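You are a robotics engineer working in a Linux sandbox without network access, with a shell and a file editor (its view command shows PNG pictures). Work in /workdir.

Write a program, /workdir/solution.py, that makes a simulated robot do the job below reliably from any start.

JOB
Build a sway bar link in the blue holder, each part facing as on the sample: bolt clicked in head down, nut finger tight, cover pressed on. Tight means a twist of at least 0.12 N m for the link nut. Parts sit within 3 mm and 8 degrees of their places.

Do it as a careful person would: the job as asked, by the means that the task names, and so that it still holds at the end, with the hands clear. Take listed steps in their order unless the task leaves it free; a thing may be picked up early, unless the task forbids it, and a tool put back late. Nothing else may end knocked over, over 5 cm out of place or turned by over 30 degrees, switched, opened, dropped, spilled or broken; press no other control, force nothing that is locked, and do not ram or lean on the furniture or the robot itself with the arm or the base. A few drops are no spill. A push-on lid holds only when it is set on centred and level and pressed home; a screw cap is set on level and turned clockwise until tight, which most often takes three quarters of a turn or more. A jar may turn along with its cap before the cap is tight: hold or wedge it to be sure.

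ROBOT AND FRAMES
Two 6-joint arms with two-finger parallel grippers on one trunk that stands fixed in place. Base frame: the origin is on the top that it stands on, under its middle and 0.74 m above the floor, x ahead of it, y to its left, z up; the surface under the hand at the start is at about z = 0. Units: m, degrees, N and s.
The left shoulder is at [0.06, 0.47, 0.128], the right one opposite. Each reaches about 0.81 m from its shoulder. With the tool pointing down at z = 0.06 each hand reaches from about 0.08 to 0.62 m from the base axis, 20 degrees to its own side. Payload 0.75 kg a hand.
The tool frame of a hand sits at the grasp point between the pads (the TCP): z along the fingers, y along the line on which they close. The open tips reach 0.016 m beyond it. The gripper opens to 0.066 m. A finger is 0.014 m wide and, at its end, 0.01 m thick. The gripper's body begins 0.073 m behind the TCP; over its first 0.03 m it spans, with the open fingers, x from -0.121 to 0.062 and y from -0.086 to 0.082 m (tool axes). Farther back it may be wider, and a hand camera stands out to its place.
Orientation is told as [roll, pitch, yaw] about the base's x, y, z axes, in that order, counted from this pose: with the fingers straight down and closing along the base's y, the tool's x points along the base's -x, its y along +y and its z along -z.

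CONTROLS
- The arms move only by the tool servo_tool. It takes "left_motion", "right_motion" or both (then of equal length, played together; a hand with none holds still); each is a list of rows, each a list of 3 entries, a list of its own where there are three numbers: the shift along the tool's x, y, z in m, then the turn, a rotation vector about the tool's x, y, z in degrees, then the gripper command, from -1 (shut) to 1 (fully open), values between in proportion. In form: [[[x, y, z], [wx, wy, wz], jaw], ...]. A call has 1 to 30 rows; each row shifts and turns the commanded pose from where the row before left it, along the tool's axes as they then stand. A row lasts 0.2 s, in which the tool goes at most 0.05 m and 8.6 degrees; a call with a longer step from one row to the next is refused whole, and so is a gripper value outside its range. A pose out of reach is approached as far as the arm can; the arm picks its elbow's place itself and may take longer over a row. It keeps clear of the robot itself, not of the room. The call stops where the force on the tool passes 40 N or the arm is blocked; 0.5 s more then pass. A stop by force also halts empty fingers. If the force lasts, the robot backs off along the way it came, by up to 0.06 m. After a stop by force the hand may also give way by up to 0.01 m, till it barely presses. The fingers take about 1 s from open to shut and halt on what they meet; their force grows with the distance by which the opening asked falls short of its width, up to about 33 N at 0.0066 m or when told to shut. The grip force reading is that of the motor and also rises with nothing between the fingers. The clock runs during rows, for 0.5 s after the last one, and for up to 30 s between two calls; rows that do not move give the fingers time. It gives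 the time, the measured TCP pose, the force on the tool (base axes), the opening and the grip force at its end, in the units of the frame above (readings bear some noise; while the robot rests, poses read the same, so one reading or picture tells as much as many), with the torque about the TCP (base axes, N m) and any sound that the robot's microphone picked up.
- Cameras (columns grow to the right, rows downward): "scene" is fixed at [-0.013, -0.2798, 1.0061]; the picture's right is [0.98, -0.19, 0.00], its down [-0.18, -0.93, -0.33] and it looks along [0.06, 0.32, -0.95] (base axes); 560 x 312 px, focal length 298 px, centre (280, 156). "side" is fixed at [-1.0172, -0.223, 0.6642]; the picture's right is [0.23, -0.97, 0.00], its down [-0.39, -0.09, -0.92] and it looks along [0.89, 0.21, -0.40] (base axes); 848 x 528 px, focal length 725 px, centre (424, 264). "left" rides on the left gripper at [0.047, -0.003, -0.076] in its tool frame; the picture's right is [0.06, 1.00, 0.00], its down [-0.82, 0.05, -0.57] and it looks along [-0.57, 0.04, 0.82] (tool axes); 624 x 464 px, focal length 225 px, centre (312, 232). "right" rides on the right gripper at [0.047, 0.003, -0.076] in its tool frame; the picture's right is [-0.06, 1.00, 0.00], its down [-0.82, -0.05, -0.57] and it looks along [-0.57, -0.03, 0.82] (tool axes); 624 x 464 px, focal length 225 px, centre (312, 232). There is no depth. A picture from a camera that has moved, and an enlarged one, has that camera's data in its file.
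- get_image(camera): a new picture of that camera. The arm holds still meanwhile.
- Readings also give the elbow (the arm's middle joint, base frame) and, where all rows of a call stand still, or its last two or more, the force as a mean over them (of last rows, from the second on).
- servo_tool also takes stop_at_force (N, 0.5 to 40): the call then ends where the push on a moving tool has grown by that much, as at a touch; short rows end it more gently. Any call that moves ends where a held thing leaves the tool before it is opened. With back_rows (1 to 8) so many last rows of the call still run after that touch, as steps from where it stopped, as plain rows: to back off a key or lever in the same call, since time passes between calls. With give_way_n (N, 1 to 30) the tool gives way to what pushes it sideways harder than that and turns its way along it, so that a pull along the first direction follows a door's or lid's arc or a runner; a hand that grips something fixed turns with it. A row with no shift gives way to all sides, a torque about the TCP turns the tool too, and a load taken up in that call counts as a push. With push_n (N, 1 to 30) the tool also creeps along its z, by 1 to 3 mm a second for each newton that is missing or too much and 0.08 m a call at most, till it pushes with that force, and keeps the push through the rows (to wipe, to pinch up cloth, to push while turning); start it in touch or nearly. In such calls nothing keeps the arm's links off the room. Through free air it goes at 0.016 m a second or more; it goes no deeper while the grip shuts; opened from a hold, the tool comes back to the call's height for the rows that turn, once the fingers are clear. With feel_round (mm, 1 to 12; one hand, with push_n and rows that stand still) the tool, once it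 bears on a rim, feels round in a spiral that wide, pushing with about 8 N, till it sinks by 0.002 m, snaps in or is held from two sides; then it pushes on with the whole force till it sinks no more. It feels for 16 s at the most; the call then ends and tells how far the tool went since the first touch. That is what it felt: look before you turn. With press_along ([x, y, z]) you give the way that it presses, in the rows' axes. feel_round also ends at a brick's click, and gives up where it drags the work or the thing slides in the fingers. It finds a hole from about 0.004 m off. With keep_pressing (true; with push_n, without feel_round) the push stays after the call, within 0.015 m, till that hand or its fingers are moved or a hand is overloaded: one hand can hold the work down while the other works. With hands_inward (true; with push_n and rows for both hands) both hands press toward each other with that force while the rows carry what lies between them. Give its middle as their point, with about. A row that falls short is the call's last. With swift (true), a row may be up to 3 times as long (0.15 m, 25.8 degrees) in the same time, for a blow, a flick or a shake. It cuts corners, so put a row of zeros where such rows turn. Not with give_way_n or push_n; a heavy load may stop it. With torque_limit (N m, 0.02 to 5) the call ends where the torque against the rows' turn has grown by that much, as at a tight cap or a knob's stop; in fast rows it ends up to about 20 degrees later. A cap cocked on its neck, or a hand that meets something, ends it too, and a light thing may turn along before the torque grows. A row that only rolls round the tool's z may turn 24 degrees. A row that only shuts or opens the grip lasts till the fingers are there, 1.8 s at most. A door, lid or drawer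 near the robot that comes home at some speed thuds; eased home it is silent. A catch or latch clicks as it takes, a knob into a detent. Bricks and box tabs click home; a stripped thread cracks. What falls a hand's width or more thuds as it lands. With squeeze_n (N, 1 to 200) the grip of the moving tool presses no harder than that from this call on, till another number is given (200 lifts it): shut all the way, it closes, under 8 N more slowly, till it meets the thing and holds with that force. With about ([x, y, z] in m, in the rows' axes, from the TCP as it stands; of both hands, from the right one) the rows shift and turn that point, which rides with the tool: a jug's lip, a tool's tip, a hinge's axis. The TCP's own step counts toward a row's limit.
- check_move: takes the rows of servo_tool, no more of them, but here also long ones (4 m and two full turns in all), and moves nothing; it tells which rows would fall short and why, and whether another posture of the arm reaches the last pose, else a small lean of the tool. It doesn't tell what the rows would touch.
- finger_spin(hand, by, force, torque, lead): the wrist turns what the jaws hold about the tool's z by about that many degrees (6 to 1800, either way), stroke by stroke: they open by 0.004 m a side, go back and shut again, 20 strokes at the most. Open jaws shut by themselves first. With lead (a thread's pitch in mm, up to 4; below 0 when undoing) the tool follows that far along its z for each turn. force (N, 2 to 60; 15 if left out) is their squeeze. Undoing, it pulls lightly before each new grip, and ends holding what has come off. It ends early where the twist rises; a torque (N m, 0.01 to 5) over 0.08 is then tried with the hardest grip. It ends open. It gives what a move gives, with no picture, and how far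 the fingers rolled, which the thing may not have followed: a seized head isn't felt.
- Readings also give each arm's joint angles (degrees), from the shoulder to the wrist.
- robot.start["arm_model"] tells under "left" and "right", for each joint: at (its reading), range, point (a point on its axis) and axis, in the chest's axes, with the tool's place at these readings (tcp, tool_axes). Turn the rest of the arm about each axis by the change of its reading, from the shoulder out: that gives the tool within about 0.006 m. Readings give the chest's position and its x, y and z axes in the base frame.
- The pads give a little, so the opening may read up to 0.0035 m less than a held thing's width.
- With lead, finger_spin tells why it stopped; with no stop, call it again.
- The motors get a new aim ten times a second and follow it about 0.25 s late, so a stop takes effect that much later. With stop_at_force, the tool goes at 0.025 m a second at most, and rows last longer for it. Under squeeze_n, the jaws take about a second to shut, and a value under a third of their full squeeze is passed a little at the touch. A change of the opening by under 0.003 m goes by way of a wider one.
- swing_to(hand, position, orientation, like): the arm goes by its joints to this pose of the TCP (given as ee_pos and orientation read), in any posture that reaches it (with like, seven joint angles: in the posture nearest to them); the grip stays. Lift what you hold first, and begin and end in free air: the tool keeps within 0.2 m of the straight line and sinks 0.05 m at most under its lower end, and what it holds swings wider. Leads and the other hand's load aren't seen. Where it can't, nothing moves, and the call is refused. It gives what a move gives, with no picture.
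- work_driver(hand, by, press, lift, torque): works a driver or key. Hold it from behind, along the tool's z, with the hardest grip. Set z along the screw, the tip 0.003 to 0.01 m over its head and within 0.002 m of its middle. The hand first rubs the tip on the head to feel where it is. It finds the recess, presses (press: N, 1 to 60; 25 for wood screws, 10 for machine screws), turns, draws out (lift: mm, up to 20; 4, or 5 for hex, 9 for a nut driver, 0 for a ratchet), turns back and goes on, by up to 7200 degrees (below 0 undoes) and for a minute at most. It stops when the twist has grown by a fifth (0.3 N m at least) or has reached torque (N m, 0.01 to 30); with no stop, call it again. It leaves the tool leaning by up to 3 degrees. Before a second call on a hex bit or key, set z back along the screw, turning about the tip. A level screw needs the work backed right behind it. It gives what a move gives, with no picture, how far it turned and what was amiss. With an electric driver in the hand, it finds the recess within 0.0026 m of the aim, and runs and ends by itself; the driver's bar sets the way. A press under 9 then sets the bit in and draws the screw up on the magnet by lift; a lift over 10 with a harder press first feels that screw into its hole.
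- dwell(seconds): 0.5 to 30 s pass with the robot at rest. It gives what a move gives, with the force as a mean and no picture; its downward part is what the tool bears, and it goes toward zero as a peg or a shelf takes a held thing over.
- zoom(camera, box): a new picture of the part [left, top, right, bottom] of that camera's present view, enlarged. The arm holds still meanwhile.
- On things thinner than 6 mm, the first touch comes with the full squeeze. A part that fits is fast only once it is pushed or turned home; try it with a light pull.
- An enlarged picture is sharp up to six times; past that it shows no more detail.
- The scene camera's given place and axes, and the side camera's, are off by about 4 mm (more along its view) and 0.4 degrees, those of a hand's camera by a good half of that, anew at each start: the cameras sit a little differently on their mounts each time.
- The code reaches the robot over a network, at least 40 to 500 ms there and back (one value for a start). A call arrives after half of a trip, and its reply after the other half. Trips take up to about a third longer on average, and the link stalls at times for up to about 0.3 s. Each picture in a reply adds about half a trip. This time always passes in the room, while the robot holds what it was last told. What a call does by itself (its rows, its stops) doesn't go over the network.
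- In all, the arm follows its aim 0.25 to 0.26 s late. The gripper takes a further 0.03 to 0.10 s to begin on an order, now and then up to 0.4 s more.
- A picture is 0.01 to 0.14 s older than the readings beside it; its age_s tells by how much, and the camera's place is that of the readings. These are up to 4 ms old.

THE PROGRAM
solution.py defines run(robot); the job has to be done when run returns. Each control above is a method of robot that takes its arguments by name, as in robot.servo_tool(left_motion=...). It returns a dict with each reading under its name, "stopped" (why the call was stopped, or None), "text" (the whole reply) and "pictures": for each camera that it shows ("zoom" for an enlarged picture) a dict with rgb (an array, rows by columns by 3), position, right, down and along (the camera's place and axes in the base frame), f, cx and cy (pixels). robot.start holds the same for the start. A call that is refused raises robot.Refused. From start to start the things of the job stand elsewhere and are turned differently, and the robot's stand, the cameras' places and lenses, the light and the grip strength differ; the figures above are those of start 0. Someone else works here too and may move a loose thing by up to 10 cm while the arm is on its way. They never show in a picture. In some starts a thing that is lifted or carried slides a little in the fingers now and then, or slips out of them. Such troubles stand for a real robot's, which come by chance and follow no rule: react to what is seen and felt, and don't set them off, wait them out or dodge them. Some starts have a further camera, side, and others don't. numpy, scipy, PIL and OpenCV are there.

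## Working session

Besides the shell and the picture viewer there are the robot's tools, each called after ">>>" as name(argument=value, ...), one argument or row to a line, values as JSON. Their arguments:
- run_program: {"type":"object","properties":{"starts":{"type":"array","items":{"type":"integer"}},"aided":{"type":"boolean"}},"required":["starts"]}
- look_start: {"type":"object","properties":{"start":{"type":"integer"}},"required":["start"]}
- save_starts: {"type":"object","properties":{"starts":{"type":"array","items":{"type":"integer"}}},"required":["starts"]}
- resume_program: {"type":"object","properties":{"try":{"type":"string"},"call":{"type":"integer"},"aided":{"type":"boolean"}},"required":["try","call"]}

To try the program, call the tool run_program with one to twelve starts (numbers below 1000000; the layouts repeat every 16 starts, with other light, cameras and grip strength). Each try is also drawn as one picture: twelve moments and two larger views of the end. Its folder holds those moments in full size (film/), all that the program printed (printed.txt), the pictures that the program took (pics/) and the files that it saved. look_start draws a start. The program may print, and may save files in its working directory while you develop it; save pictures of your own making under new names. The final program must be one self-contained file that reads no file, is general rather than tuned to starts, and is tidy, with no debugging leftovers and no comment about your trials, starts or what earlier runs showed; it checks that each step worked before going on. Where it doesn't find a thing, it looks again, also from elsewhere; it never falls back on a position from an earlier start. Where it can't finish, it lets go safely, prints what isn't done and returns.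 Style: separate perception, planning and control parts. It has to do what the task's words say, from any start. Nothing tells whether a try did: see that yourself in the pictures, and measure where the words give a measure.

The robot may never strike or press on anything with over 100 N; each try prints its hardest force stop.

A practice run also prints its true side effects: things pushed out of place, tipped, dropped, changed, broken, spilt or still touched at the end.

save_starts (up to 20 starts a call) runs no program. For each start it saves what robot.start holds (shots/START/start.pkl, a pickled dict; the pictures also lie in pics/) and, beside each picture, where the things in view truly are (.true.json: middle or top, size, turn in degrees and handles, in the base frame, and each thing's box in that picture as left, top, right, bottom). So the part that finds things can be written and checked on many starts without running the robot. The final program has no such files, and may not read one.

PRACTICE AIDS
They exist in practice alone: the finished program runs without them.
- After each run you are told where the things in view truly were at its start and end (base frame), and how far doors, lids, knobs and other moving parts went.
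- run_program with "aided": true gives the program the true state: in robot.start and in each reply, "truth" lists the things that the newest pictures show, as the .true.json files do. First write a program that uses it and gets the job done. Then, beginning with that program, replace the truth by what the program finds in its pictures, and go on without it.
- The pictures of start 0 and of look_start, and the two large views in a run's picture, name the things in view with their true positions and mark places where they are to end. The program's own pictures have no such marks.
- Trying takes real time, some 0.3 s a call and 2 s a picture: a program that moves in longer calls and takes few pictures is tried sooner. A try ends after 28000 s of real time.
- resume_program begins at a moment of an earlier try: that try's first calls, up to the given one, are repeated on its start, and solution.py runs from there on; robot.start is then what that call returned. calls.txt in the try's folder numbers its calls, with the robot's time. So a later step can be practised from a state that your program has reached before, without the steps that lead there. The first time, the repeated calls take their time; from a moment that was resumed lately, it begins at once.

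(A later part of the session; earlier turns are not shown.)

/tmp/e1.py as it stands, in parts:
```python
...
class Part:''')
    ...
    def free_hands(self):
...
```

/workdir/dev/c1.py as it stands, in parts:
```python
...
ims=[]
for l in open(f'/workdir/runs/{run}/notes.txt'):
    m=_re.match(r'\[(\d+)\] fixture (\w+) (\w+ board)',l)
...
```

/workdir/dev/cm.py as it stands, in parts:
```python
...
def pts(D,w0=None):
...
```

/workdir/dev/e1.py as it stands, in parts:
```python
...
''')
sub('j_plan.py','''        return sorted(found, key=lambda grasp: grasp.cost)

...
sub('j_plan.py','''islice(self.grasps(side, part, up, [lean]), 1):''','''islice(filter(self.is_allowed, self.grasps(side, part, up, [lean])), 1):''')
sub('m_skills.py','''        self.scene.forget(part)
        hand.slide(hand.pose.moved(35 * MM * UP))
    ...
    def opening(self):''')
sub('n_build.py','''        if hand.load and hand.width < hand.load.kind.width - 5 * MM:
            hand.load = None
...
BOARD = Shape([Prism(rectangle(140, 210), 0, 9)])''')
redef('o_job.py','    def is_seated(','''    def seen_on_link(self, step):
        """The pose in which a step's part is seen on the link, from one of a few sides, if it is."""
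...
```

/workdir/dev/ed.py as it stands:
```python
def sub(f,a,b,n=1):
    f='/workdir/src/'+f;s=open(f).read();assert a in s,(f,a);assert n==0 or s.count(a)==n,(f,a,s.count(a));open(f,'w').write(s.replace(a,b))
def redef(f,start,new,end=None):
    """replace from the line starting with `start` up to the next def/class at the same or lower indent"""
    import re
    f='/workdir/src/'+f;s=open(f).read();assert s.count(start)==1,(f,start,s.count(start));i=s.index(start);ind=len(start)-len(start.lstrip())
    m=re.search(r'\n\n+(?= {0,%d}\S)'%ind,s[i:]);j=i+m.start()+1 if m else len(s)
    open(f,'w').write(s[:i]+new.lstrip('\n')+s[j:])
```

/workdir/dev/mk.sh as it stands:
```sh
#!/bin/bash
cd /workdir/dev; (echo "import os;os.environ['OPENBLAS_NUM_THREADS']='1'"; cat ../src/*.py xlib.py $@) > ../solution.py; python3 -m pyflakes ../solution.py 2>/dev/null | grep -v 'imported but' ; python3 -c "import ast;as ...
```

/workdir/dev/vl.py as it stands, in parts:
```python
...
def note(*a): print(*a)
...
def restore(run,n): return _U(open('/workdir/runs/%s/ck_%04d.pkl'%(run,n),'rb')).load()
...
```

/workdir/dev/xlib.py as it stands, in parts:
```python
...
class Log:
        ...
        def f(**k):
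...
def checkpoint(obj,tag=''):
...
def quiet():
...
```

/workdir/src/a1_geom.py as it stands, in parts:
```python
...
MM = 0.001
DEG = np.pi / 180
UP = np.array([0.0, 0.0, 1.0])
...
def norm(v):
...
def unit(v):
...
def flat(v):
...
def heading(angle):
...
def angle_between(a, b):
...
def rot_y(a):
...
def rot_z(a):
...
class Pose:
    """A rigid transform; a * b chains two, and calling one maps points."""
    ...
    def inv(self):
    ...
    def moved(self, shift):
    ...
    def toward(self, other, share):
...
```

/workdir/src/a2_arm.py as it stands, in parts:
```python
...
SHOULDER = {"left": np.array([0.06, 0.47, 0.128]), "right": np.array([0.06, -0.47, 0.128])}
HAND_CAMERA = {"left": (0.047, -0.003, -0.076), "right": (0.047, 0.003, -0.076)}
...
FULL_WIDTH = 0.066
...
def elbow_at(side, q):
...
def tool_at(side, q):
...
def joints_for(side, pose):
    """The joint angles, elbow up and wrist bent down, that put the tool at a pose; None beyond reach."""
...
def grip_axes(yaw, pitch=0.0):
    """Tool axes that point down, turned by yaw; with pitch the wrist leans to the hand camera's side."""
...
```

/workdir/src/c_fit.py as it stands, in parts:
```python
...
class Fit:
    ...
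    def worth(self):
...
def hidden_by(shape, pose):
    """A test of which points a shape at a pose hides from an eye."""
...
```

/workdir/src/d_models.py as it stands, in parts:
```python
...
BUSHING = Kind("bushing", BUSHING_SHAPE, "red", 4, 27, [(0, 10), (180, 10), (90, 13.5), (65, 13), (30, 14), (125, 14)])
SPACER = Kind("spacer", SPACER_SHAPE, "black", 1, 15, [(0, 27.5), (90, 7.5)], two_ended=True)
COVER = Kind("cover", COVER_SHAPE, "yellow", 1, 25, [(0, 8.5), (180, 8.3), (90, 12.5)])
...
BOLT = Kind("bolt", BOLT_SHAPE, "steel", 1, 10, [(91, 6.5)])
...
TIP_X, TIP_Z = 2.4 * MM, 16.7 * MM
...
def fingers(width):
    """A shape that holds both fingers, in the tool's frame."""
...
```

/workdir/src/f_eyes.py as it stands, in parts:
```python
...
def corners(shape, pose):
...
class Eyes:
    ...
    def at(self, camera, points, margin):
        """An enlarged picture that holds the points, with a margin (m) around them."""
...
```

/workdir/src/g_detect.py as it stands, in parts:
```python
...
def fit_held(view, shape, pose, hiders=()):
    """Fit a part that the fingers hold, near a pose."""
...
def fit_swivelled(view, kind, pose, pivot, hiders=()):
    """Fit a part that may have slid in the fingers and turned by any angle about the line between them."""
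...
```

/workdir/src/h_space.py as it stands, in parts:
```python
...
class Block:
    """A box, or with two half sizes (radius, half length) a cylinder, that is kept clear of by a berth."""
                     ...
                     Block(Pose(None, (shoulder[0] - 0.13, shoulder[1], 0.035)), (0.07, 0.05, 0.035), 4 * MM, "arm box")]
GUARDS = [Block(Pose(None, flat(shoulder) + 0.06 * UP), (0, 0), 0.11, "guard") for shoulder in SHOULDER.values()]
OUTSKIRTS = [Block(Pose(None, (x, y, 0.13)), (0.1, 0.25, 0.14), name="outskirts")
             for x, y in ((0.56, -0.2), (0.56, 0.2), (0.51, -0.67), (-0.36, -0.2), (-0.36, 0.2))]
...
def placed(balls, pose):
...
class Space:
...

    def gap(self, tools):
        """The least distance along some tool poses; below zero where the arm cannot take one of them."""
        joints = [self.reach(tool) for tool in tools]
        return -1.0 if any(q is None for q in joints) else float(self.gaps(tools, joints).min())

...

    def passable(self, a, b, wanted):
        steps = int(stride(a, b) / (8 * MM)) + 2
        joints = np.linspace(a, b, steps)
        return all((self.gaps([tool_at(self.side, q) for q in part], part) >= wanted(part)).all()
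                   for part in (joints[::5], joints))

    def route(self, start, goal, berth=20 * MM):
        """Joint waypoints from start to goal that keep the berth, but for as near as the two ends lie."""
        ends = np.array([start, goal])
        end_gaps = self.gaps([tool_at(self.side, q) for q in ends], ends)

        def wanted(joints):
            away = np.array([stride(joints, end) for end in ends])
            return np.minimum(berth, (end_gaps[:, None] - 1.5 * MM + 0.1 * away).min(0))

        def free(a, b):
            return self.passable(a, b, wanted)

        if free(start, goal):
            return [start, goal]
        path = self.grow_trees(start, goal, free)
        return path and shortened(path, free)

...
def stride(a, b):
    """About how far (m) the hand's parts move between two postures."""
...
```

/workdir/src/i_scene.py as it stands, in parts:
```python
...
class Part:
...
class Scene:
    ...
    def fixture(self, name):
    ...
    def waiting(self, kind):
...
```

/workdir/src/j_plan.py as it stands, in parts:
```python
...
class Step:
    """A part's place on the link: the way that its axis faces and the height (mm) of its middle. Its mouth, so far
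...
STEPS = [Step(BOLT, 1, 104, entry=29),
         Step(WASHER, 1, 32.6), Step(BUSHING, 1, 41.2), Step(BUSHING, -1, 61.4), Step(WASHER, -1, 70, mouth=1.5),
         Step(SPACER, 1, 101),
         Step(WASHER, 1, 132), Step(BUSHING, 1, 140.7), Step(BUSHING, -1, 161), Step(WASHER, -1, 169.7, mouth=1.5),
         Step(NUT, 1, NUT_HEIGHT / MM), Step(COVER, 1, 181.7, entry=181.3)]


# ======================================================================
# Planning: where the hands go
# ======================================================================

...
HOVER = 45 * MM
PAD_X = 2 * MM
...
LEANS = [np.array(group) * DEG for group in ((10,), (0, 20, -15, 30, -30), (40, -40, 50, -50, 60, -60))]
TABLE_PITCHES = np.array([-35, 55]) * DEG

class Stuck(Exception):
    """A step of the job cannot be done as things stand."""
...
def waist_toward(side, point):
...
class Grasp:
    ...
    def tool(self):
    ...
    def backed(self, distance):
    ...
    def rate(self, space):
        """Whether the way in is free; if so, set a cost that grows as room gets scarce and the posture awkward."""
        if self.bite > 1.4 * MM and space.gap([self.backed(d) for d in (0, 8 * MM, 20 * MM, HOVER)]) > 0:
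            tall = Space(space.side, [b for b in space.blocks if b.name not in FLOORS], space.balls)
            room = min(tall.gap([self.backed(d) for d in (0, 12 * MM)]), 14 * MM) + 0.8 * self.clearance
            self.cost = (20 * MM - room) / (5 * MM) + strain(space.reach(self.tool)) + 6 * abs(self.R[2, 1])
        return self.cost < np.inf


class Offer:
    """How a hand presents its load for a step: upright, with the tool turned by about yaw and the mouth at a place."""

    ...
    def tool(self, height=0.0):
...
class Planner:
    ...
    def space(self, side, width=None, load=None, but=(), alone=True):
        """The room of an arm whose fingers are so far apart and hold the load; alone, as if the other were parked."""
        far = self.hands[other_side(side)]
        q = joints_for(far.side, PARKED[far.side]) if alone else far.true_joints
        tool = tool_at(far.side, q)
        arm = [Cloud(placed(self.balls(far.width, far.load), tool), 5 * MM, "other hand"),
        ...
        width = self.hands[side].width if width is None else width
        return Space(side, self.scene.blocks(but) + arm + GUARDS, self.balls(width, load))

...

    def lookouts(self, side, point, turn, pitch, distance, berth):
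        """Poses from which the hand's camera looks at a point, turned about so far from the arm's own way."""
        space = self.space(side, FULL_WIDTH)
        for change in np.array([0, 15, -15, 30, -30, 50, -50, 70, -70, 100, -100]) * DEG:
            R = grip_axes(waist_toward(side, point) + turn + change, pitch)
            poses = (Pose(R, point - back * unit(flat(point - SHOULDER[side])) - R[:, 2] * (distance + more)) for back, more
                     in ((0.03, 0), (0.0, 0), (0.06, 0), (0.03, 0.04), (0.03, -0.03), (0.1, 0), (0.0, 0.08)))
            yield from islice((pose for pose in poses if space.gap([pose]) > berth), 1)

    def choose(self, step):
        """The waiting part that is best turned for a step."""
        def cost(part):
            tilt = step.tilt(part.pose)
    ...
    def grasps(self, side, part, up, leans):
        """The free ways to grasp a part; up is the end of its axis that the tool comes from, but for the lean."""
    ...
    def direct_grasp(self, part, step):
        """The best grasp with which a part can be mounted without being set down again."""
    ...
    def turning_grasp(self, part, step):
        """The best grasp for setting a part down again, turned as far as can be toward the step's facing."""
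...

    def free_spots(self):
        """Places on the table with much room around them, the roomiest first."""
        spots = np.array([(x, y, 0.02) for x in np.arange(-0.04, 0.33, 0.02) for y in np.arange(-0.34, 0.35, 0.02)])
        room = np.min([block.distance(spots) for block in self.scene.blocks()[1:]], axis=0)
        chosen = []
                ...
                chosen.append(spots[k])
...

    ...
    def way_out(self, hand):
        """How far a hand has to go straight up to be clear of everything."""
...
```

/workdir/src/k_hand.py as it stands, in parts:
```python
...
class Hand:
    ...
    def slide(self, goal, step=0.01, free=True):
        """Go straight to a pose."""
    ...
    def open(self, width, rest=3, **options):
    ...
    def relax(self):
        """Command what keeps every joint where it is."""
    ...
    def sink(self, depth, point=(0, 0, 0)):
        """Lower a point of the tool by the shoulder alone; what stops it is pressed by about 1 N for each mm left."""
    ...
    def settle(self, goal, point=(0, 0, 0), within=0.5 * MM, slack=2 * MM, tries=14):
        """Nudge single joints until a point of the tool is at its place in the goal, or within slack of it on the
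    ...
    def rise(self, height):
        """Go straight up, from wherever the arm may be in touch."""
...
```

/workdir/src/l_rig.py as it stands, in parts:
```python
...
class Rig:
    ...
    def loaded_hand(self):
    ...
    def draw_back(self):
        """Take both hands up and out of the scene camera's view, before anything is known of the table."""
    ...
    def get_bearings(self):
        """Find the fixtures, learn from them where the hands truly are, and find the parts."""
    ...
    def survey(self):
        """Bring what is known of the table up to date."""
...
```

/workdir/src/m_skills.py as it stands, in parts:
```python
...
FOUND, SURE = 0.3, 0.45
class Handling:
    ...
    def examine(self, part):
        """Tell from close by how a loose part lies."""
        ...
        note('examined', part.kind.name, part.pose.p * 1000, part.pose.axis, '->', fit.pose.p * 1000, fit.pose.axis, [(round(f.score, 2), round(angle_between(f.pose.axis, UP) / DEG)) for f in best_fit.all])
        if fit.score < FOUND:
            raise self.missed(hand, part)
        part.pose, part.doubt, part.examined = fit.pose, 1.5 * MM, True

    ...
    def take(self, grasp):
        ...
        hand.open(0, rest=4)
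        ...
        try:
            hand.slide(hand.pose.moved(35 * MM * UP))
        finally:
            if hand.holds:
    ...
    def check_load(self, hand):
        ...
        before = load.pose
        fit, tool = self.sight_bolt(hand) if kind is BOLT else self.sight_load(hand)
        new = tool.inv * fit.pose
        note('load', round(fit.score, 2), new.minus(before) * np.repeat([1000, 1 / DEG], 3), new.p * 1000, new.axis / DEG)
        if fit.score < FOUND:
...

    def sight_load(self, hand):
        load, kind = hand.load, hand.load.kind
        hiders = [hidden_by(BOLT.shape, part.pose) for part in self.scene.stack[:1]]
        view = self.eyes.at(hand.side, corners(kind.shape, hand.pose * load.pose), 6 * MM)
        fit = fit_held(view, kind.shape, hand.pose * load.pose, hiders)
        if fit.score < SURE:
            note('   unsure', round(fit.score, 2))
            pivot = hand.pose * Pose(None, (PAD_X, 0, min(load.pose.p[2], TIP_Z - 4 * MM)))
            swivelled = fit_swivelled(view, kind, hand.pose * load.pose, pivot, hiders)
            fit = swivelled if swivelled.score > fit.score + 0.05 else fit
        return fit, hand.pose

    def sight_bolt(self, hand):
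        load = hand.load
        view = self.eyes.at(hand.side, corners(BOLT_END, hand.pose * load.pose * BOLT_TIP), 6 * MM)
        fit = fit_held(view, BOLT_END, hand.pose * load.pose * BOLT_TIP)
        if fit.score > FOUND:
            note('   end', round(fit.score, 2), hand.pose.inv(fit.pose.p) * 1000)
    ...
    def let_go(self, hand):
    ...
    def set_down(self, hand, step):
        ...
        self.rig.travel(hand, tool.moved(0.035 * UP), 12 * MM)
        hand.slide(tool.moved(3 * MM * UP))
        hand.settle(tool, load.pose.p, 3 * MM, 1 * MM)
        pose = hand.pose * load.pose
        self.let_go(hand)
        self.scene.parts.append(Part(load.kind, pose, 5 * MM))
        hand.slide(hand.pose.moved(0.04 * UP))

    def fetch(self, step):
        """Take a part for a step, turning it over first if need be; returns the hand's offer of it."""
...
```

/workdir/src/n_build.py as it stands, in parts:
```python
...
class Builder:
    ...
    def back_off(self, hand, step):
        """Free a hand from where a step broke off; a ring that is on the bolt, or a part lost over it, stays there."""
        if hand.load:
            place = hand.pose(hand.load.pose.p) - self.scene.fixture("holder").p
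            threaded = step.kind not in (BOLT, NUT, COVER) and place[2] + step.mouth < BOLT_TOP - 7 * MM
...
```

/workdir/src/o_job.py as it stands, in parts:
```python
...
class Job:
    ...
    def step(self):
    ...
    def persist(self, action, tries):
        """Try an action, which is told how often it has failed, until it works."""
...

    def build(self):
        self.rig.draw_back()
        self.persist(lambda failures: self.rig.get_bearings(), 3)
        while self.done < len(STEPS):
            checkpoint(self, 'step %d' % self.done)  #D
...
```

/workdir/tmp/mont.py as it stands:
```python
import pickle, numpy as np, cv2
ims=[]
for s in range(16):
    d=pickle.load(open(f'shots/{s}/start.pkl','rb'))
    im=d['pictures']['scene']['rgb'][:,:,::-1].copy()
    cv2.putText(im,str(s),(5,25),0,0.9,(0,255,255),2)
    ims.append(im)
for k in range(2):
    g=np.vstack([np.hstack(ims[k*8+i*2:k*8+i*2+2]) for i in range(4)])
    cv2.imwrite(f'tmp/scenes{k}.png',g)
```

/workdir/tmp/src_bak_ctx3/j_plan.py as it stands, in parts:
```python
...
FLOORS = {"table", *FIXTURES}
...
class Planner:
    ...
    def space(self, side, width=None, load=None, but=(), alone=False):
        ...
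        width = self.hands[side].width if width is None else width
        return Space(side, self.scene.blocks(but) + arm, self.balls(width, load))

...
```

```bash
cd /workdir/dev; python3 - <<'E'
from cm import *
def plot(xy,box,n=480,cols=None):
    im=np.full((n,n,3),255,np.uint8);f=lambda p:((p-[box[0],box[2]])/[box[1]-box[0],box[3]-box[2]]*n)
    for g in np.arange(-0.3,0.4,0.05):
        u=f(np.array([g,g])).astype(int);cv2.line(im,(u[0],0),(u[0],n),(200,200,200));cv2.line(im,(0,n-u[1]),(n,n-u[1]),(200,200,200))
    for p,c in zip(xy,[(0,0,0),(0,0,255)]):
        u=f(p).astype(int);m=((u>0)&(u<n)).all(1);im[n-u[m,1],u[m,0]]=c
    return im
P,Q=pts(B+F);A=P.reshape(-1,4);fing=np.tile(np.arange(P.shape[1])<66,len(P))
r=np.hypot(A[:,0],A[:,1]);ims=[plot([np.c_[r-A[:,3],A[:,2]][m] for m in (fing,~fing)],(0,0.3,0,0.3))]
for lo,hi in ((0,0.05),(0.05,0.12)):
    m=(A[:,2]>lo)&(A[:,2]<hi);k=((r-A[:,3])/r)[:,None];ims.append(plot([(A[:,:2]*k)[m&x] for x in (fing,~fing)],(-0.2,0.2,-0.2,0.2)))
cv2.imwrite('/workdir/tmp/a.png',np.hstack(ims))
E
```

```text
(no output)
```

View /workdir/tmp/a.png

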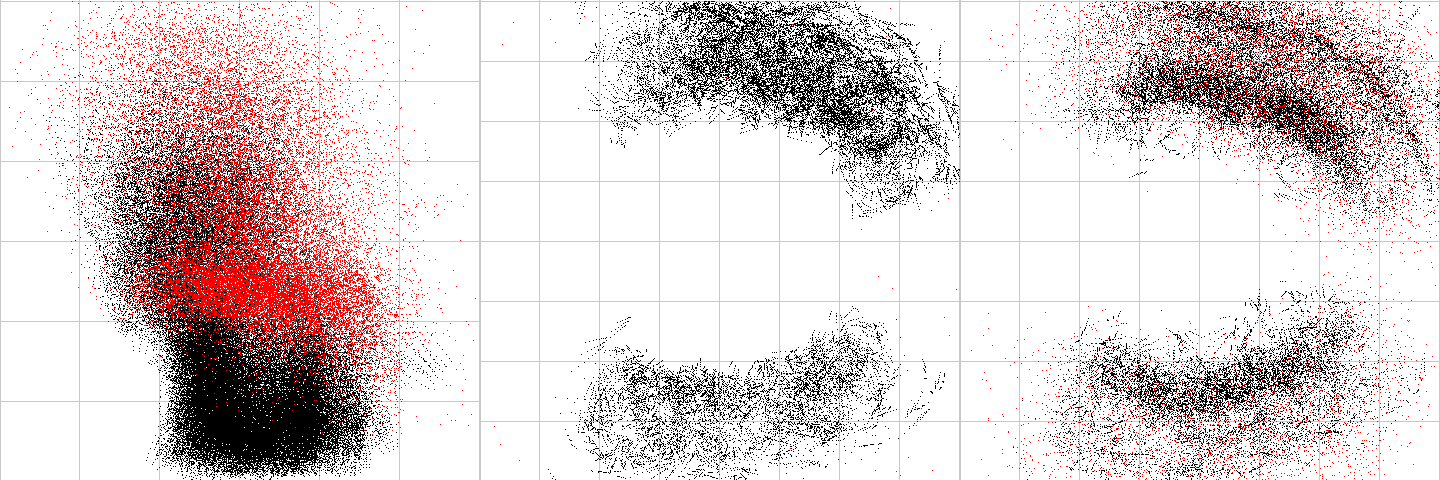

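```bash
cd /workdir/dev; cat > cm2.py <<'E'
from cm import *
def prep(D):
    R=np.array([p.R for _,_,p in D]);T=np.array([p.p-flat(SHOULDER[s]) for s,_,p in D]);W=np.array([w for _,w,_ in D])
    E=np.array([elbow_at(s,joints_for(s,p))-flat(SHOULDER[s]) for s,_,p in D]);return R,T,W,E
DB,DF=prep(B),prep(F)
K=6
def gaps(x,D,full=False):
    R,T,W,E=D;S=x[6:].reshape(-1,4);S=np.vstack([S,S*[1,-1,1,1]])
    C=T[:,None]+np.einsum('nij,kj->nki',R,S[:,:3])
    d1=np.linalg.norm(C-[x[0],0,x[1]],axis=2)-0.1
    d2=np.linalg.norm(C-[0,0,x[2]],axis=2)-x[3]
    a=np.array([0,0,0.128]);u=E-a;u/=np.linalg.norm(u,axis=1)[:,None];t=np.clip(((C-a)*u[:,None]).sum(2),0,0.3*x[5]/0.05)
    d3=np.linalg.norm(C-a-t[...,None]*u[:,None],axis=2)-x[4]
    d=np.stack([d1,d2,d3],2)-S[None,:,3,None]
    return d if full else d.min((1,2))
if __name__=='__main__':
  rng=np.random.default_rng(0);best=None
  base=np.array([[0,0.02,0,0.02],[0,0.04,-0.04,0.03],[0,0.06,-0.086,0.025],[0.05,0,-0.08,0.02],[-0.09,0,-0.1,0.03],[0,0,-0.15,0.03]])
  for it in range(10):
    x0=np.r_[0,0.04,0.12,0.06,0.035,0.05,(base+rng.normal(size=base.shape)*0.012*(it>0)).ravel()]
    r=least_squares(lambda x:np.r_[gaps(x,DB),np.minimum(gaps(x,DF),0),0.03*(x-x0)],x0,loss='soft_l1',f_scale=0.002,max_nfev=60,x_scale=0.01)
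    if best is None or r.cost<best.cost: best=r
  x=best.x;print(x[:6]*1000);print(x[6:].reshape(-1,4)*1000)
  print(np.percentile(gaps(x,DB)*1000,[0,3,10,50,90,97,100]),np.percentile(gaps(x,DF)*1000,[0,3,10]))
  d=gaps(x,DB,True);i=d.reshape(len(d),-1).argmin(1);print(np.bincount(i%3+3*(i//3%K),minlength=3*K).reshape(K,3))
  g=gaps(x,DB);print([np.median(g[DB[2]==w])*1000 for w in (0.025,0.04,0.066)])
E
time python3 cm2.py
```

```text
[ -1.33  27.27 109.4   40.34  32.64  50.  ]
[[  -0.79   40.72    7.65   22.67]
 [  -0.57   37.17  -54.34   53.31]
 [   1.67   48.69  -91.08   57.25]
 [  66.71    0.   -101.99   18.67]
 [-100.15    5.89 -140.25   42.7 ]
 [   0.      0.   -150.     30.  ]]
[-16.8  -10.98  -7.21   0.66   8.08  12.17  40.39] [-19.13  -9.6   -2.86]
[[316   0   0]
 [326   0   5]
 [ 74   0   0]
 [ 14   0   0]
 [ 14   0   5]
 [  0   0   0]]
[np.float64(1.2450126845621328), np.float64(0.3674778875018339), np.float64(0.2615990962726508)]
real	1m17.155s
user	2m7.550s
sys	0m0.305s
```

```bash
cd /workdir/dev; grep -m3 'examined spacer\|barred' ../runs/040_start95/notes.txt | cut -c1-170; grep -c barred ../runs/040_start*/notes.txt | tr '\n' ' '; sed -n '/CHECKPOINT step 11/,$p' ../runs/040_start96/notes.txt | grep -v '   seen' | head -5 | cut -c1-250; n=$(grep -m1 'examined spacer' ../runs/040_start95/notes.txt | sed 's/^.\([0-9]*\).*/\1/'); python3 mont.py 2 600 ../runs/040_start95/im_0$n.png ../runs/040_start95/im_0005.png
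```

```text
[180] barred [128.12 327.36  49.7 ] [-60.14 -21.38 148.7   -3.94  60.54 146.37]
[183] barred [123.57 325.64  27.  ] [ -76.59  -17.95  152.     10.17   53.54 -148.41]
[185] barred [128.12 327.36  49.7 ] [-60.14 -21.38 148.7   -3.94  60.54 146.37]
../runs/040_start102/notes.txt:20 ../runs/040_start103/notes.txt:17 ../runs/040_start105/notes.txt:0 ../runs/040_start91/notes.txt:0 ../runs/040_start93/notes.txt:0 ../runs/040_start94/notes.txt:0 ../runs/040_start95/notes.txt:8 ../runs/040_start96/notes.txt:0 [789] CHECKPOINT step 11 t=1318
[789] TROUBLE neither hand's camera can be brought to the place
[800] sample 0.9991262 0.99999964 [ 0.29 -0.14] [ 0.29 -0.14 -0.  ] 0.5620039516107254
[800] TROUBLE neither hand's camera can be brought to the place
[808] sample 0.9991362 0.99999964 [ 0.29 -0.14] [ 0.29 -0.14 -0.  ] 0.5646942961171355
```

View /workdir/tmp/a.png

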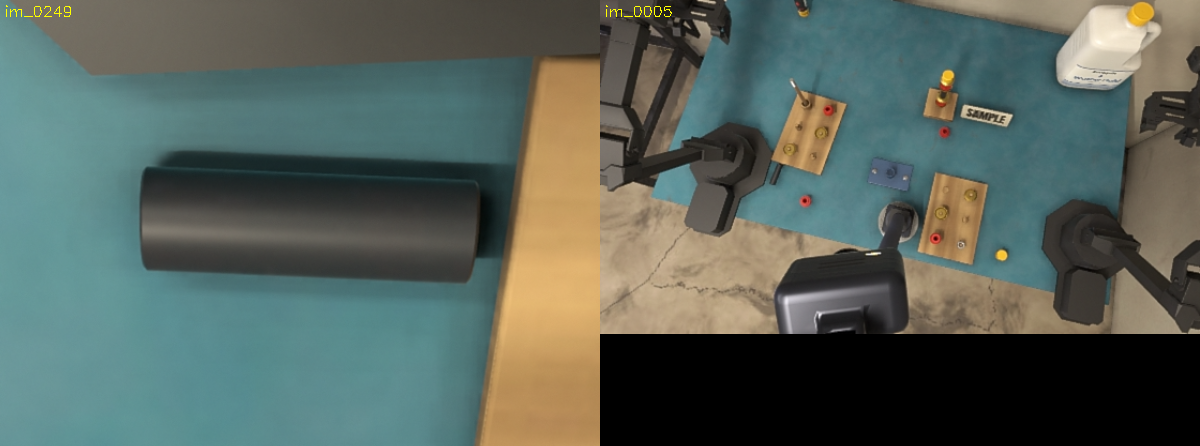

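```bash
cd /workdir/dev; grep -n "def fit_held" -A42 ../src/g_detect.py; grep -n "def best_of" -A4 ../src/c_fit.py;  grep -n "^class Fit" -A14 ../src/c_fit.py; grep -n "def turn_onto" -A8 ../src/a1_geom.py
```

```text
221:def fit_held(view, shape, pose, hiders=()):
222-    """Fit a part that the fingers hold, near a pose."""
223-    prior = spread(3 * MM, (1 if shape is BOLT_END else 5) * DEG, 20 * DEG, pose.axis)
224-    return best_of(locate(view, shape, start, prior, 4 * MM, hiders, keep=2) for start in spins(shape, pose))
225-
226-
227-def fit_swivelled(view, kind, pose, pivot, hiders=()):
228-    """Fit a part that may have slid in the fingers and turned by any angle about the line between them."""
229-    def attempt(start):
230-        return locate(view, kind.shape, start, spread(5 * MM, 10 * DEG, 20 * DEG, start.axis), 9 * MM, hiders, keep=1)
231-    angles = np.arange(0, 180 if kind in (NUT,) else 360, 15) * DEG
232-    fits = [attempt(pivot * Pose(rot_y(angle)) * pivot.inv * pose) for angle in angles]
233-    return best_of(fit_held(view, kind.shape, fit.pose, hiders) for fit in sorted(fits, key=lambda fit: -fit.score)[:3])
234-
235-
236-def fit_head(view, pose, reach):
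237-    """Fit the bolt to an enlarged picture of its head, with its other end staying where the pose has it."""
238-    pivot, head = pose(BOLT_TIP.p), -0.079 * UP
239-    prior = pinned(pivot, pose, 0.1 * MM) + spread(0.01, 3 * DEG, 20 * DEG, pose.axis)
240-    shank = [lambda points, eye: pose.inv(points)[:, 2] > -0.062]
241-
242-    def swung(start, place):
243-        R = turn_onto(start(head) - pivot, place - pivot)
244-        return fit_edges(view, BOLT_HEAD, Pose(R @ start.R, pivot + R @ (start.p - pivot)), prior, (2, 1.5, 1.2), shank)
245-
246-    turned = [pose * Pose(rot_z(a * DEG)) for a in range(-30, 30, 8)]
247-    rough = best_of(swung(start, slid(head)) for start in turned
248-                    for slid in slide_to_edges(view, BOLT_HEAD, start, reach, shank, keep=2)).pose
249-    across = unit(np.cross(view.pose.R[:, 0], pose.axis))
250-    fit_head.all = [swung(rough, rough(head) + shift * MM * across) for shift in np.arange(-2.8, 3, 0.4)]  #D
251-    return best_of(swung(rough, rough(head) + shift * MM * across) for shift in np.arange(-2.8, 3, 0.4))
252-
253-
254-def best_fit(view, kind, poses, hiders=(), height=4 * MM, tilt=12 * DEG):
255-    """The best fit of a part from several first guesses."""
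256-    def refine(pose, anchor, scatters):
257-        prior = spread((0.01, 0.01, height), tilt, 20 * DEG, anchor.axis)
258-        return fit_edges(view, kind.shape, pose, prior, scatters, hiders, anchor)
259-    rough = max(3.0, 1.5 * MM / view.pixel_size(poses[0].p))
260-    first = sorted(((refine(pose, pose, (rough, 0.6 * rough, 2)), pose) for pose in poses), key=lambda x: -x[0].score)
261-    fits = [refine(fit.pose, anchor, (0.6 * rough, 0.4 * rough + 1, 2, 1.5, 1.2)) for fit, anchor in first[:5]]
262-    best_fit.all = fits  #D
263-    return best_of(fits)
63:def best_of(fits):
64-    return max(fits, key=lambda fit: fit.score)
65-
66-
67-def spread(shift, tilt, spin=None, axis=UP):
52:class Fit:
53-    """A fitted pose in the base frame and in the camera's, the share of edges that were found, and how firm it is."""
54-
55-    def __init__(self, view, pose, score=0.0, information=None, count=0):
56-        self.pose, self.seen, self.score, self.count = pose, view.pose.inv * pose, score, count
57-        self.information = np.zeros((6, 6)) if information is None else information
58-
59-    def worth(self):
60-        return self.score * np.sqrt(self.count)
61-
62-
63-def best_of(fits):
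64-    return max(fits, key=lambda fit: fit.score)
65-
66-
62:def turn_onto(a, b):
63-    """The shortest rotation that takes direction a to direction b."""
64-    axis = np.cross(a, b)
65-    if norm(axis) < 1e-9:
66-        axis = np.cross(a, [1, 0, 0] if abs(unit(a)[0]) < 0.9 else [0, 1, 0])
67-    return rot(unit(axis) * angle_between(a, b))
68-
69-
70-class Pose:
```

```bash
cd /workdir/dev; cat > e3.py <<'E'
from ed import *
sub('h_space.py','''GUARDS = [Block(Pose(None, flat(shoulder) + 0.06 * UP), (0, 0), 0.11, "guard") for shoulder in SHOULDER.values()]
''','')
sub('h_space.py','''    def gap(self, tools):''','''    def leeways(self, tools):
        """For each tool pose about how far the hand is from where the robot refuses poses to guard the arm's foot."""
        balls = np.array([placed(self.balls, tool) for tool in tools])
        distances = np.linalg.norm(balls[..., :3] - flat(SHOULDER[self.side]) - 0.06 * UP, axis=-1)
        return (distances - balls[..., 3]).min(1) - 0.11

    def gap(self, tools):''')
redef('h_space.py','    def passable(','''    def margins(self, joints):
        tools = [tool_at(self.side, q) for q in joints]
        return np.c_[self.gaps(tools, joints), self.leeways(tools)]
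''')
sub('h_space.py','''        end_gaps = self.gaps([tool_at(self.side, q) for q in ends], ends)

        def wanted(joints):
            away = np.array([stride(joints, end) for end in ends])
            return np.minimum(berth, (end_gaps[:, None] - 1.5 * MM + 0.1 * away).min(0))

        def free(a, b):
            return self.passable(a, b, wanted)
''','''        end_margins = self.margins(ends)

        def wanted(joints):
            away = np.array([stride(joints, end) for end in ends])
            return np.minimum((berth, 25 * MM), (end_margins[:, None] - 1.5 * MM + 0.1 * away[..., None]).min(0))

        def free(a, b):
            joints = np.linspace(a, b, int(stride(a, b) / (8 * MM)) + 2)
            return all((self.margins(part) >= wanted(part)).all() for part in (joints[::5], joints))
''')
sub('j_plan.py',''' + arm + GUARDS, self''',''' + arm, self''')
sub('j_plan.py','''        if self.bite > 1.4 * MM and space.gap([self.backed(d) for d in (0, 8 * MM, 20 * MM, HOVER)]) > 0:
''','''        way = [self.backed(d) for d in (0, 8 * MM, 20 * MM, HOVER)]
        if self.bite > 1.4 * MM and space.gap(way) > 0:
''')
sub('j_plan.py''',''' + 6 * abs(self.R[2, 1])
''',''' + 6 * abs(self.R[2, 1])
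            self.cost += max(0.0, 20 * MM - space.leeways(way).min()) / (6 * MM)
            if self.part.kind is SPACER:
                sight_line = self.tool(HAND_CAMERA[self.side]) - self.part.pose.p
                self.cost += 3 * max(0.0, 1 - angle_between(sight_line, self.up) / (16 * DEG))
''')
redef('j_plan.py','    def lookouts(','''    def lookouts(self, side, point, turn, pitch, distance, berth):
        """Poses from which the hand's camera looks at a point, turned about so far from the arm's own way."""
        space, waist = self.space(side, FULL_WIDTH), waist_toward(side, point)

        def lookout(yaw, back, more, lean=0):
            R = rot_z(waist) @ rot_y(lean * DEG) @ grip_axes(yaw, pitch)
            return Pose(R, point - back * heading(waist) - R[:, 2] * (distance + more))

        for change in np.array([0, 15, -15, 30, -30, 50, -50, 70, -70, 100, -100]) * DEG:
            poses = (lookout(turn + change, *stand) for stand in LOOKOUT_STANDS)
            yield from islice((pose for pose in poses if space.gap([pose]) > berth and space.leeways([pose]) > 15 * MM), 1)
''')
sub('j_plan.py','''TABLE_PITCHES =''','''LOOKOUT_STANDS = [(0.03, 0), (0, 0), (0.06, 0), (0.03, 0.04), (0.03, -0.03), (0.1, 0), (0, 0.08), (0, 0.03, 25), (0, 0.03, 40)]
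TABLE_PITCHES =''')
sub('j_plan.py','''for y in np.arange(-0.34, 0.35, 0.02)])''','''for y in np.arange(-0.34, 0.35, 0.02)])
        spots = spots[cdist(spots, list(SHOULDER.values())).min(1) > 0.27]''')
sub('j_plan.py','''    def free_spots(self):''','''    def lift(self, hand, part):
        """Where a hand takes a part that it has just gripped: straight up, or also out from under the link's rings."""
        space, start = self.space(hand.side, load=hand.load, but=[part]), hand.pose
        space.blocks = [block for block in space.blocks if block.name not in FLOORS]
        outward = unit(flat(part.pose.p - self.scene.fixture("holder").p)) * (part.peg is None)
        goals = [start.moved(35 * MM * UP + out * MM * outward) for out in (0, 12, 25)]
        return max(goals, key=lambda goal: min(space.gap([start.toward(goal, share) for share in (0.25, 0.5, 1)]), 5 * MM))

    def in_the_way(self):
        """The loose parts that will be hard to get at once the link stands next to them."""
        return [part for part in self.scene.parts
                if part.peg is None and norm(flat(part.pose.p - self.scene.fixture("holder").p)) < 0.06]

    def free_spots(self):''')
sub('m_skills.py','''            hand.slide(hand.pose.moved(35 * MM * UP))
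''','''            hand.slide(self.planner.lift(hand, part))
''')
redef('m_skills.py','    def sight_load(','''    def sight_load(self, hand):
        """Fit the load where it was; only if it is not clearly there, also as if it had swivelled in the fingers."""
        load, kind = hand.load, hand.load.kind
        hiders = [hidden_by(BOLT.shape, part.pose) for part in self.scene.stack[:1]]
        pose = hand.pose * load.pose
        view = self.eyes.at(hand.side, corners(kind.shape, pose), 6 * MM)
        fit = fit_held(view, kind.shape, pose, hiders)
        unmoved = norm(fit.pose.p - pose.p) < 1.2 * MM and angle_between(fit.pose.axis, pose.axis) < 2.5 * DEG
        if fit.score < (FOUND if unmoved else SURE):
            pivot = hand.pose * Pose(None, (PAD_X, 0, min(load.pose.p[2], TIP_Z - 4 * MM)))
            swivelled = fit_swivelled(view, kind, pose, pivot, hiders)
            centred = abs(hand.pose.inv(swivelled.pose.p)[1]) < 2 * MM
            note('   unsure', round(fit.score, 2), fit.count, round(swivelled.score, 2), swivelled.count, centred)
            if centred and swivelled.score > fit.score + 0.08 and swivelled.worth() > 1.1 * fit.worth():
                return swivelled
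        return fit
''')
sub('m_skills.py','''        return fit, hand.pose
''','''        return fit
''')
sub('m_skills.py','''        fit, tool = self.sight_bolt(hand) if kind is BOLT else self.sight_load(hand)
        new = tool.inv * fit.pose
''','''        fit = self.sight_bolt(hand) if kind is BOLT else self.sight_load(hand)
        new = hand.pose.inv * fit.pose
''')
sub('m_skills.py','''        hand.slide(tool.moved(3 * MM * UP))
        hand.settle(tool, load.pose.p, 3 * MM, 1 * MM)
        pose = hand.pose * load.pose
        self.let_go(hand)
        self.scene.parts.append(Part(load.kind, pose, 5 * MM))
        hand.slide(hand.pose.moved(0.04 * UP))
''','''        hand.slide(tool.moved(4 * MM * UP))
        hand.sink(hand.pose(load.pose.p)[2] - tool(load.pose.p)[2] + 3 * MM, load.pose.p)
        hand.relax()
        note('set', (hand.pose(load.pose.p) - tool(load.pose.p)) * 1000, hand.force)
        self.scene.parts.append(Part(load.kind, hand.pose * load.pose, 5 * MM))
        self.let_go(hand)
        hand.slide(hand.pose.moved(0.04 * UP))
        hand.rise(self.planner.way_out(hand))
''')
redef('m_skills.py','    def fetch(','''    def pick_up(self, part, step, direct=True):
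        """Take a part so that it can be mounted or else turned toward that; one that is new is only examined."""
        if not part.examined:
            return self.examine(part)
        grasp = direct and self.planner.direct_grasp(part, step) or self.planner.turning_grasp(part, step)
        if grasp is None:
            part.examined, self.planner.failed_grasps = False, []
            raise Stuck(f"neither hand can get at a {part.kind.name}")
        try:
            self.take(grasp)
        except Stuck:
            self.planner.failed_grasps.append(grasp.tool)
            part.examined = part.peg is not None
            raise

    def make_room(self):
        """Move the loose parts that lie right beside the link's place to free spots."""
        for _ in range(12):
            hand, parts = self.rig.loaded_hand(), self.planner.in_the_way()
            if hand:
                self.set_down(hand, first_step(hand.load.kind))
            elif parts:
                self.pick_up(parts[0], first_step(parts[0].kind), direct=False)

    def fetch(self, step):
        """Take a part for a step, turning it over first if need be; returns the hand's offer of it."""
        for _ in range(16):
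            hand, part = self.rig.loaded_hand(), self.planner.choose(step)
            if hand:
                offer = self.planner.offer(hand.side, hand.load, step)
                if offer:
                    return hand, offer
                self.set_down(hand, step)
            elif part:
                self.pick_up(part, step)
            else:
                raise Stuck(f"no {step.kind.name} is found")
        raise Stuck(f"the {step.kind.name} could not be turned the right way up")
''')
sub('j_plan.py','''Step(COVER, 1, 181.7, entry=181.3)]
''','''Step(COVER, 1, 181.7, entry=181.3)]


def first_step(kind):
    return next(step for step in STEPS if step.kind is kind)
''')
sub('n_build.py','''        if hand.load:
            place =''','''        if hand.load and hand.load.kind is step.kind:
            place =''')
sub('n_build.py','''        if fit.score < FOUND:
            raise Stuck("the top''','''        if fit.score < FOUND or abs(fit.pose.p[2] - pose.p[2]) > 6 * MM:
            raise Stuck("the top''')
sub('o_job.py','''    def build(self):
        self.rig.draw_back()
        self.persist(lambda failures: self.rig.get_bearings(), 3)
''','''    def prepare(self, failures):
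        if failures and self.rig.loaded_hand() is None:
            self.rig.survey()
        self.builder.handling.make_room()

    def build(self):
        self.rig.draw_back()
        self.persist(lambda failures: self.rig.get_bearings(), 3)
        checkpoint(self, 'bearings')  #D
        self.persist(self.prepare, 8)
''')
E
python3 e3.py; ./mk.sh y5.py; cat > t1.py <<'E'
from vl import *
import vl
vl.note=lambda *a:None
for run,ck,kind in (('040_start95',None,SPACER),('040_start96',789,COVER),('040_start93',None,BUSHING)):
    f=[int(l[1:l.index(']')]) for l in open(f'/workdir/runs/{run}/notes.txt') if 'CHECKPOINT step' in l][-1]
    job=restore(run,f);rig=job.rig;pl=rig.planner
    part=min(rig.scene.waiting(kind),key=lambda p:-abs(p.pose.p[1]));print(run,f,part.pose.p*1000,part.pose.axis)
    side='left' if part.pose.p[1]>0 else 'right'
    L=list(pl.lookouts(side,part.pose.p,0,10*DEG,0.04+kind.half,15*MM));print(' lookouts',len(L))
    G=[g for up in (part.pose.axis,-part.pose.axis) if up[2]>-0.5 for g in pl.grasps(side,part,up,np.array([0,10,20,-15,30,-30,40,-40,50,-50,60,-60,75,-75,90])*DEG)]
    G.sort(key=lambda g:g.cost);print(' grasps',len(G));sp=pl.space(side,0.025,but=[part])
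    for g in G[:6]: print('  %.1f'%g.cost,g.R[:,2],'roll %.0f bite %.1f cl %.0f'%(np.arcsin(g.R[2,1])/DEG,g.bite*1000,g.clearance*1000),sp.leeways([g.tool,g.backed(HOVER)])*1000,joints_for(side,g.tool)/DEG)
E
python3 t1.py
```

```text
Traceback (most recent call last):
  File "/workdir/dev/t1.py", line 6, in <module>
    job=restore(run,f);rig=job.rig;pl=rig.planner
  File "/workdir/dev/vl.py", line 76, in restore
    def restore(run,n): return _U(open('/workdir/runs/%s/ck_%04d.pkl'%(run,n),'rb')).load()
                                  ~~~~^^^^^^^^^^^^^^^^^^^^^^^^^^^^^^^^^^^^^^^^^^^^^
FileNotFoundError: [Errno 2] No such file or directory: '/workdir/runs/040_start95/ck_0247.pkl'
```

```bash
cd /workdir; for s in 93 95 96; do ls -la runs/040_start$s/ck* | awk '{printf "%s:%dM ", substr($9,19), $5/1e6}'; echo; done; du -sh runs tmp shots; df -h /workdir | tail -1
```

```text
k_0047.pkl:13M k_0060.pkl:13M 
k_0048.pkl:13M k_0062.pkl:13M 
k_0046.pkl:13M k_0061.pkl:13M k_0090.pkl:13M k_0121.pkl:13M k_0153.pkl:13M k_0183.pkl:13M k_0212.pkl:13M k_0224.pkl:13M k_0227.pkl:13M k_0246.pkl:13M k_0264.pkl:13M k_0287.pkl:13M k_0337.pkl:13M k_0398.pkl:13M 
5.7G	runs
153M	tmp
80M	shots
/dev/vda        252G  7.3G   74G   9% /
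```

```bash
cd /workdir; for d in runs/0[0-2]* runs/03[0-6]*; do rm -f $d/ck_* $d/im_*; done; for d in runs/037* runs/040*; do ls $d/ck_* 2>/dev/null | tail -n +2 | xargs -r rm; done; du -sh runs; cd dev; sed -i "s/    f=\[int.*/    f=0/; s/job=restore(run,f)/job=first_ck(run)/" t1.py; python3 t1.py
```

```text
1.3G	runs
040_start95 0 [ 46.57 341.34   8.25] [-0.99  0.1  -0.06]
 lookouts 11
 grasps 8
  8.9 [ 0.1   0.33 -0.94] roll -20 bite 1.8 cl 7 [-8.02 19.64] [-97.94 -10.62 148.9    3.17  61.89  85.45]
  8.9 [ 0.35  0.3  -0.89] roll -20 bite 1.5 cl 4 [-8.66 19.31] [-113.17   -7.18  148.4    13.17   64.08   66.44]
  9.0 [ 0.1   0.33 -0.94] roll 20 bite 1.7 cl 4 [-8.1  19.68] [-101.31  -10.33  148.81    1.85   61.78  -97.09]
  9.1 [ 0.1   0.33 -0.94] roll -20 bite 2.9 cl 4 [-8.9  19.21] [-97.93 -10.48 149.05   3.18  61.6   85.45]
  12.0 [ 0.57  0.09 -0.82] roll -10 bite 1.8 cl 7 [-27.59   7.94] [-130.86   -5.73  151.81   24.15   64.25   41.03]
  12.1 [ 0.57  0.09 -0.82] roll -10 bite 2.4 cl 4 [-28.06   7.67] [-130.79   -5.65  151.9    24.22   64.08   41.  ]
040_start96 0 [  76.66 -344.18   17.5 ] [0.06 0.1  0.99]
 lookouts 11
 grasps 158
  3.1 [-0.22 -0.56 -0.8 ] roll 1 bite 3.8 cl 4 [14.8  34.47] [ 75.2    2.43 140.3    4.47  73.92   2.52]
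  3.2 [-0.22 -0.56 -0.8 ] roll 1 bite 3.7 cl 7 [14.82 34.52] [ 75.2    2.42 140.29   4.46  73.94   2.52]
  3.3 [-0.3  -0.52 -0.8 ] roll 0 bite 4.0 cl 7 [12.21 31.51] [ 70.98   2.07 140.9    7.04  73.51   7.06]
  3.3 [-0.3  -0.52 -0.8 ] roll 0 bite 4.0 cl 4 [12.21 31.51] [ 70.98   2.07 140.9    7.04  73.51   7.06]
  3.3 [-0.14 -0.58 -0.8 ] roll 2 bite 3.3 cl 7 [17.34 37.23] [ 79.43   2.41 140.     1.89  74.12  -2.02]
  3.4 [-0.14 -0.58 -0.8 ] roll 2 bite 3.4 cl 4 [17.29 37.15] [ 79.43   2.42 140.03   1.89  74.08  -2.03]
040_start93 0 [  89.41 -342.41    9.65] [ 0.02 -0.01  1.  ]
 lookouts 11
 grasps 129
  1.9 [-0.29 -0.4  -0.87] roll 1 bite 5.4 cl 7 [15.61 31.21] [ 66.66  -1.61 144.17   6.88  66.99   6.03]
  2.1 [-0.22 -0.45 -0.87] roll 1 bite 5.4 cl 7 [19.22 33.99] [ 71.18  -1.28 143.64   3.89  67.31   2.46]
  2.1 [-0.14 -0.48 -0.87] roll 1 bite 5.5 cl 7 [22.16 36.37] [ 75.7   -1.22 143.46   0.9   67.38  -1.11]
  2.1 [-0.29 -0.4  -0.87] roll 1 bite 5.5 cl 4 [15.58 31.18] [ 66.66  -1.6  144.18   6.88  66.97   6.03]
  2.6 [-0.22 -0.45 -0.87] roll 1 bite 5.5 cl 4 [19.2  33.96] [ 71.18  -1.27 143.65   3.89  67.29   2.46]
  2.6 [-0.14 -0.48 -0.87] roll 1 bite 5.5 cl 4 [22.11 36.34] [ 75.7   -1.22 143.47   0.9   67.36  -1.11]
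```

```bash
cd /workdir/dev; ls ../runs/040_start95/ck*; cat > z3.py <<'E'
quiet()
def main(robot):
    job=restore('040_start95',48);rig=job.rig;H=job.builder.handling;step=STEPS[5]
    for k in range(8):
        try:
            hand,offer=H.fetch(step);note('FETCHED');break
        except Stuck as e:
            note('TROUBLE',e);job.free_hands()
            if k>=2: break
E
./mk.sh z3.py
```

```text
../runs/040_start95/ck_0048.pkl
```

>>> resume_program(
  try="040_start95",
  call=48,
)

```text
start 95: the program ran to its end; ended at 146 s after 11 calls; force stops 0; side effects: none; picture: runs/042_start95/film.png
truly, at the start (base frame, m): dished washer middle [0.183, 0.255, 0.023], turned -94.0 degrees; red bushing middle [0.0, 0.246, 0.01], turned 46.0 degrees; red bushing middle [-0.019, -0.099, 0.029], turned -91.0 degrees; dished washer middle [0.11, -0.165, 0.018], turned -91.0 degrees; black spacer middle [0.05, 0.343, 0.008], turned 85.0 degrees; dished washer middle [0.046, -0.099, 0.023], turned -91.0 degrees; red bushing middle [0.264, -0.066, 0.01], turned -160.0 degrees; red bushing middle [0.248, 0.25, 0.029], turned -94.0 degrees; dished washer middle [0.124, 0.325, 0.018], turned -94.0 degrees; long link bolt middle [0.253, 0.315, 0.091], turned -94.0 degrees; link nut middle [-0.02, -0.164, 0.023], turned -91.0 degrees; yellow nut cover middle [-0.02, -0.27, 0.009], turned 90.0 degrees; sample link middle [0.34, -0.04, 0.094], turned -90.0 degrees; sample sign middle [0.34, -0.165, 0.023], turned -90.0 degrees; bolt board middle [0.186, 0.29, 0.017], turned -94.0 degrees; grease tube middle [0.54, 0.41, 0.075], turned -96.0 degrees
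truly, at the end (base frame, m): dished washer middle [0.183, 0.255, 0.023], turned -94.0 degrees; red bushing middle [0.0, 0.246, 0.01], turned 46.0 degrees; red bushing middle [-0.019, -0.099, 0.029], turned -91.0 degrees; dished washer middle [0.11, -0.165, 0.018], turned -91.0 degrees; black spacer middle [0.05, 0.343, 0.008], turned 85.0 degrees; dished washer middle [0.046, -0.099, 0.023], turned -91.0 degrees; red bushing middle [0.264, -0.066, 0.01], turned -160.0 degrees; red bushing middle [0.248, 0.25, 0.029], turned -94.0 degrees; dished washer middle [0.124, 0.325, 0.018], turned -94.0 degrees; long link bolt middle [0.253, 0.315, 0.091], turned -94.0 degrees; link nut middle [-0.02, -0.164, 0.023], turned -91.0 degrees; yellow nut cover middle [-0.02, -0.27, 0.009], turned 90.0 degrees; bolt board middle [0.186, 0.29, 0.017], turned -94.0 degrees; washer fluid jug middle [0.54, -0.42, 0.135], turned -82.0 degrees; sample sign middle [0.34, -0.165, 0.023], turned -90.0 degrees
```

```bash
cd /workdir/runs; cut -c1-170 042_start95/notes.txt | head -50
```

```text
[52] examined spacer [ 46.57 341.34   8.25] [-0.99  0.1  -0.06] -> [ 47.44 341.55   6.65] [-1.    0.07 -0.  ] [(0.66, 90), (0.36, 88), (0.32, 90), (0.21, 89), (0.04, 1)]
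[52] TROUBLE neither hand can get at a spacer
[55] examined spacer [ 47.44 341.55   6.65] [-1.    0.07 -0.  ] -> [ 47.6  341.65   6.57] [-1.    0.07 -0.  ] [(0.65, 90), (0.36, 89), (0.33, 90), (0.31, 88), (0.04, 1)]
[55] TROUBLE neither hand can get at a spacer
[58] examined spacer [ 47.6  341.65   6.57] [-1.    0.07 -0.  ] -> [ 47.39 341.54   6.72] [-1.    0.07 -0.01] [(0.65, 90), (0.37, 88), (0.33, 90), (0.22, 88), (0.04, 0)]
[58] TROUBLE neither hand can get at a spacer
```

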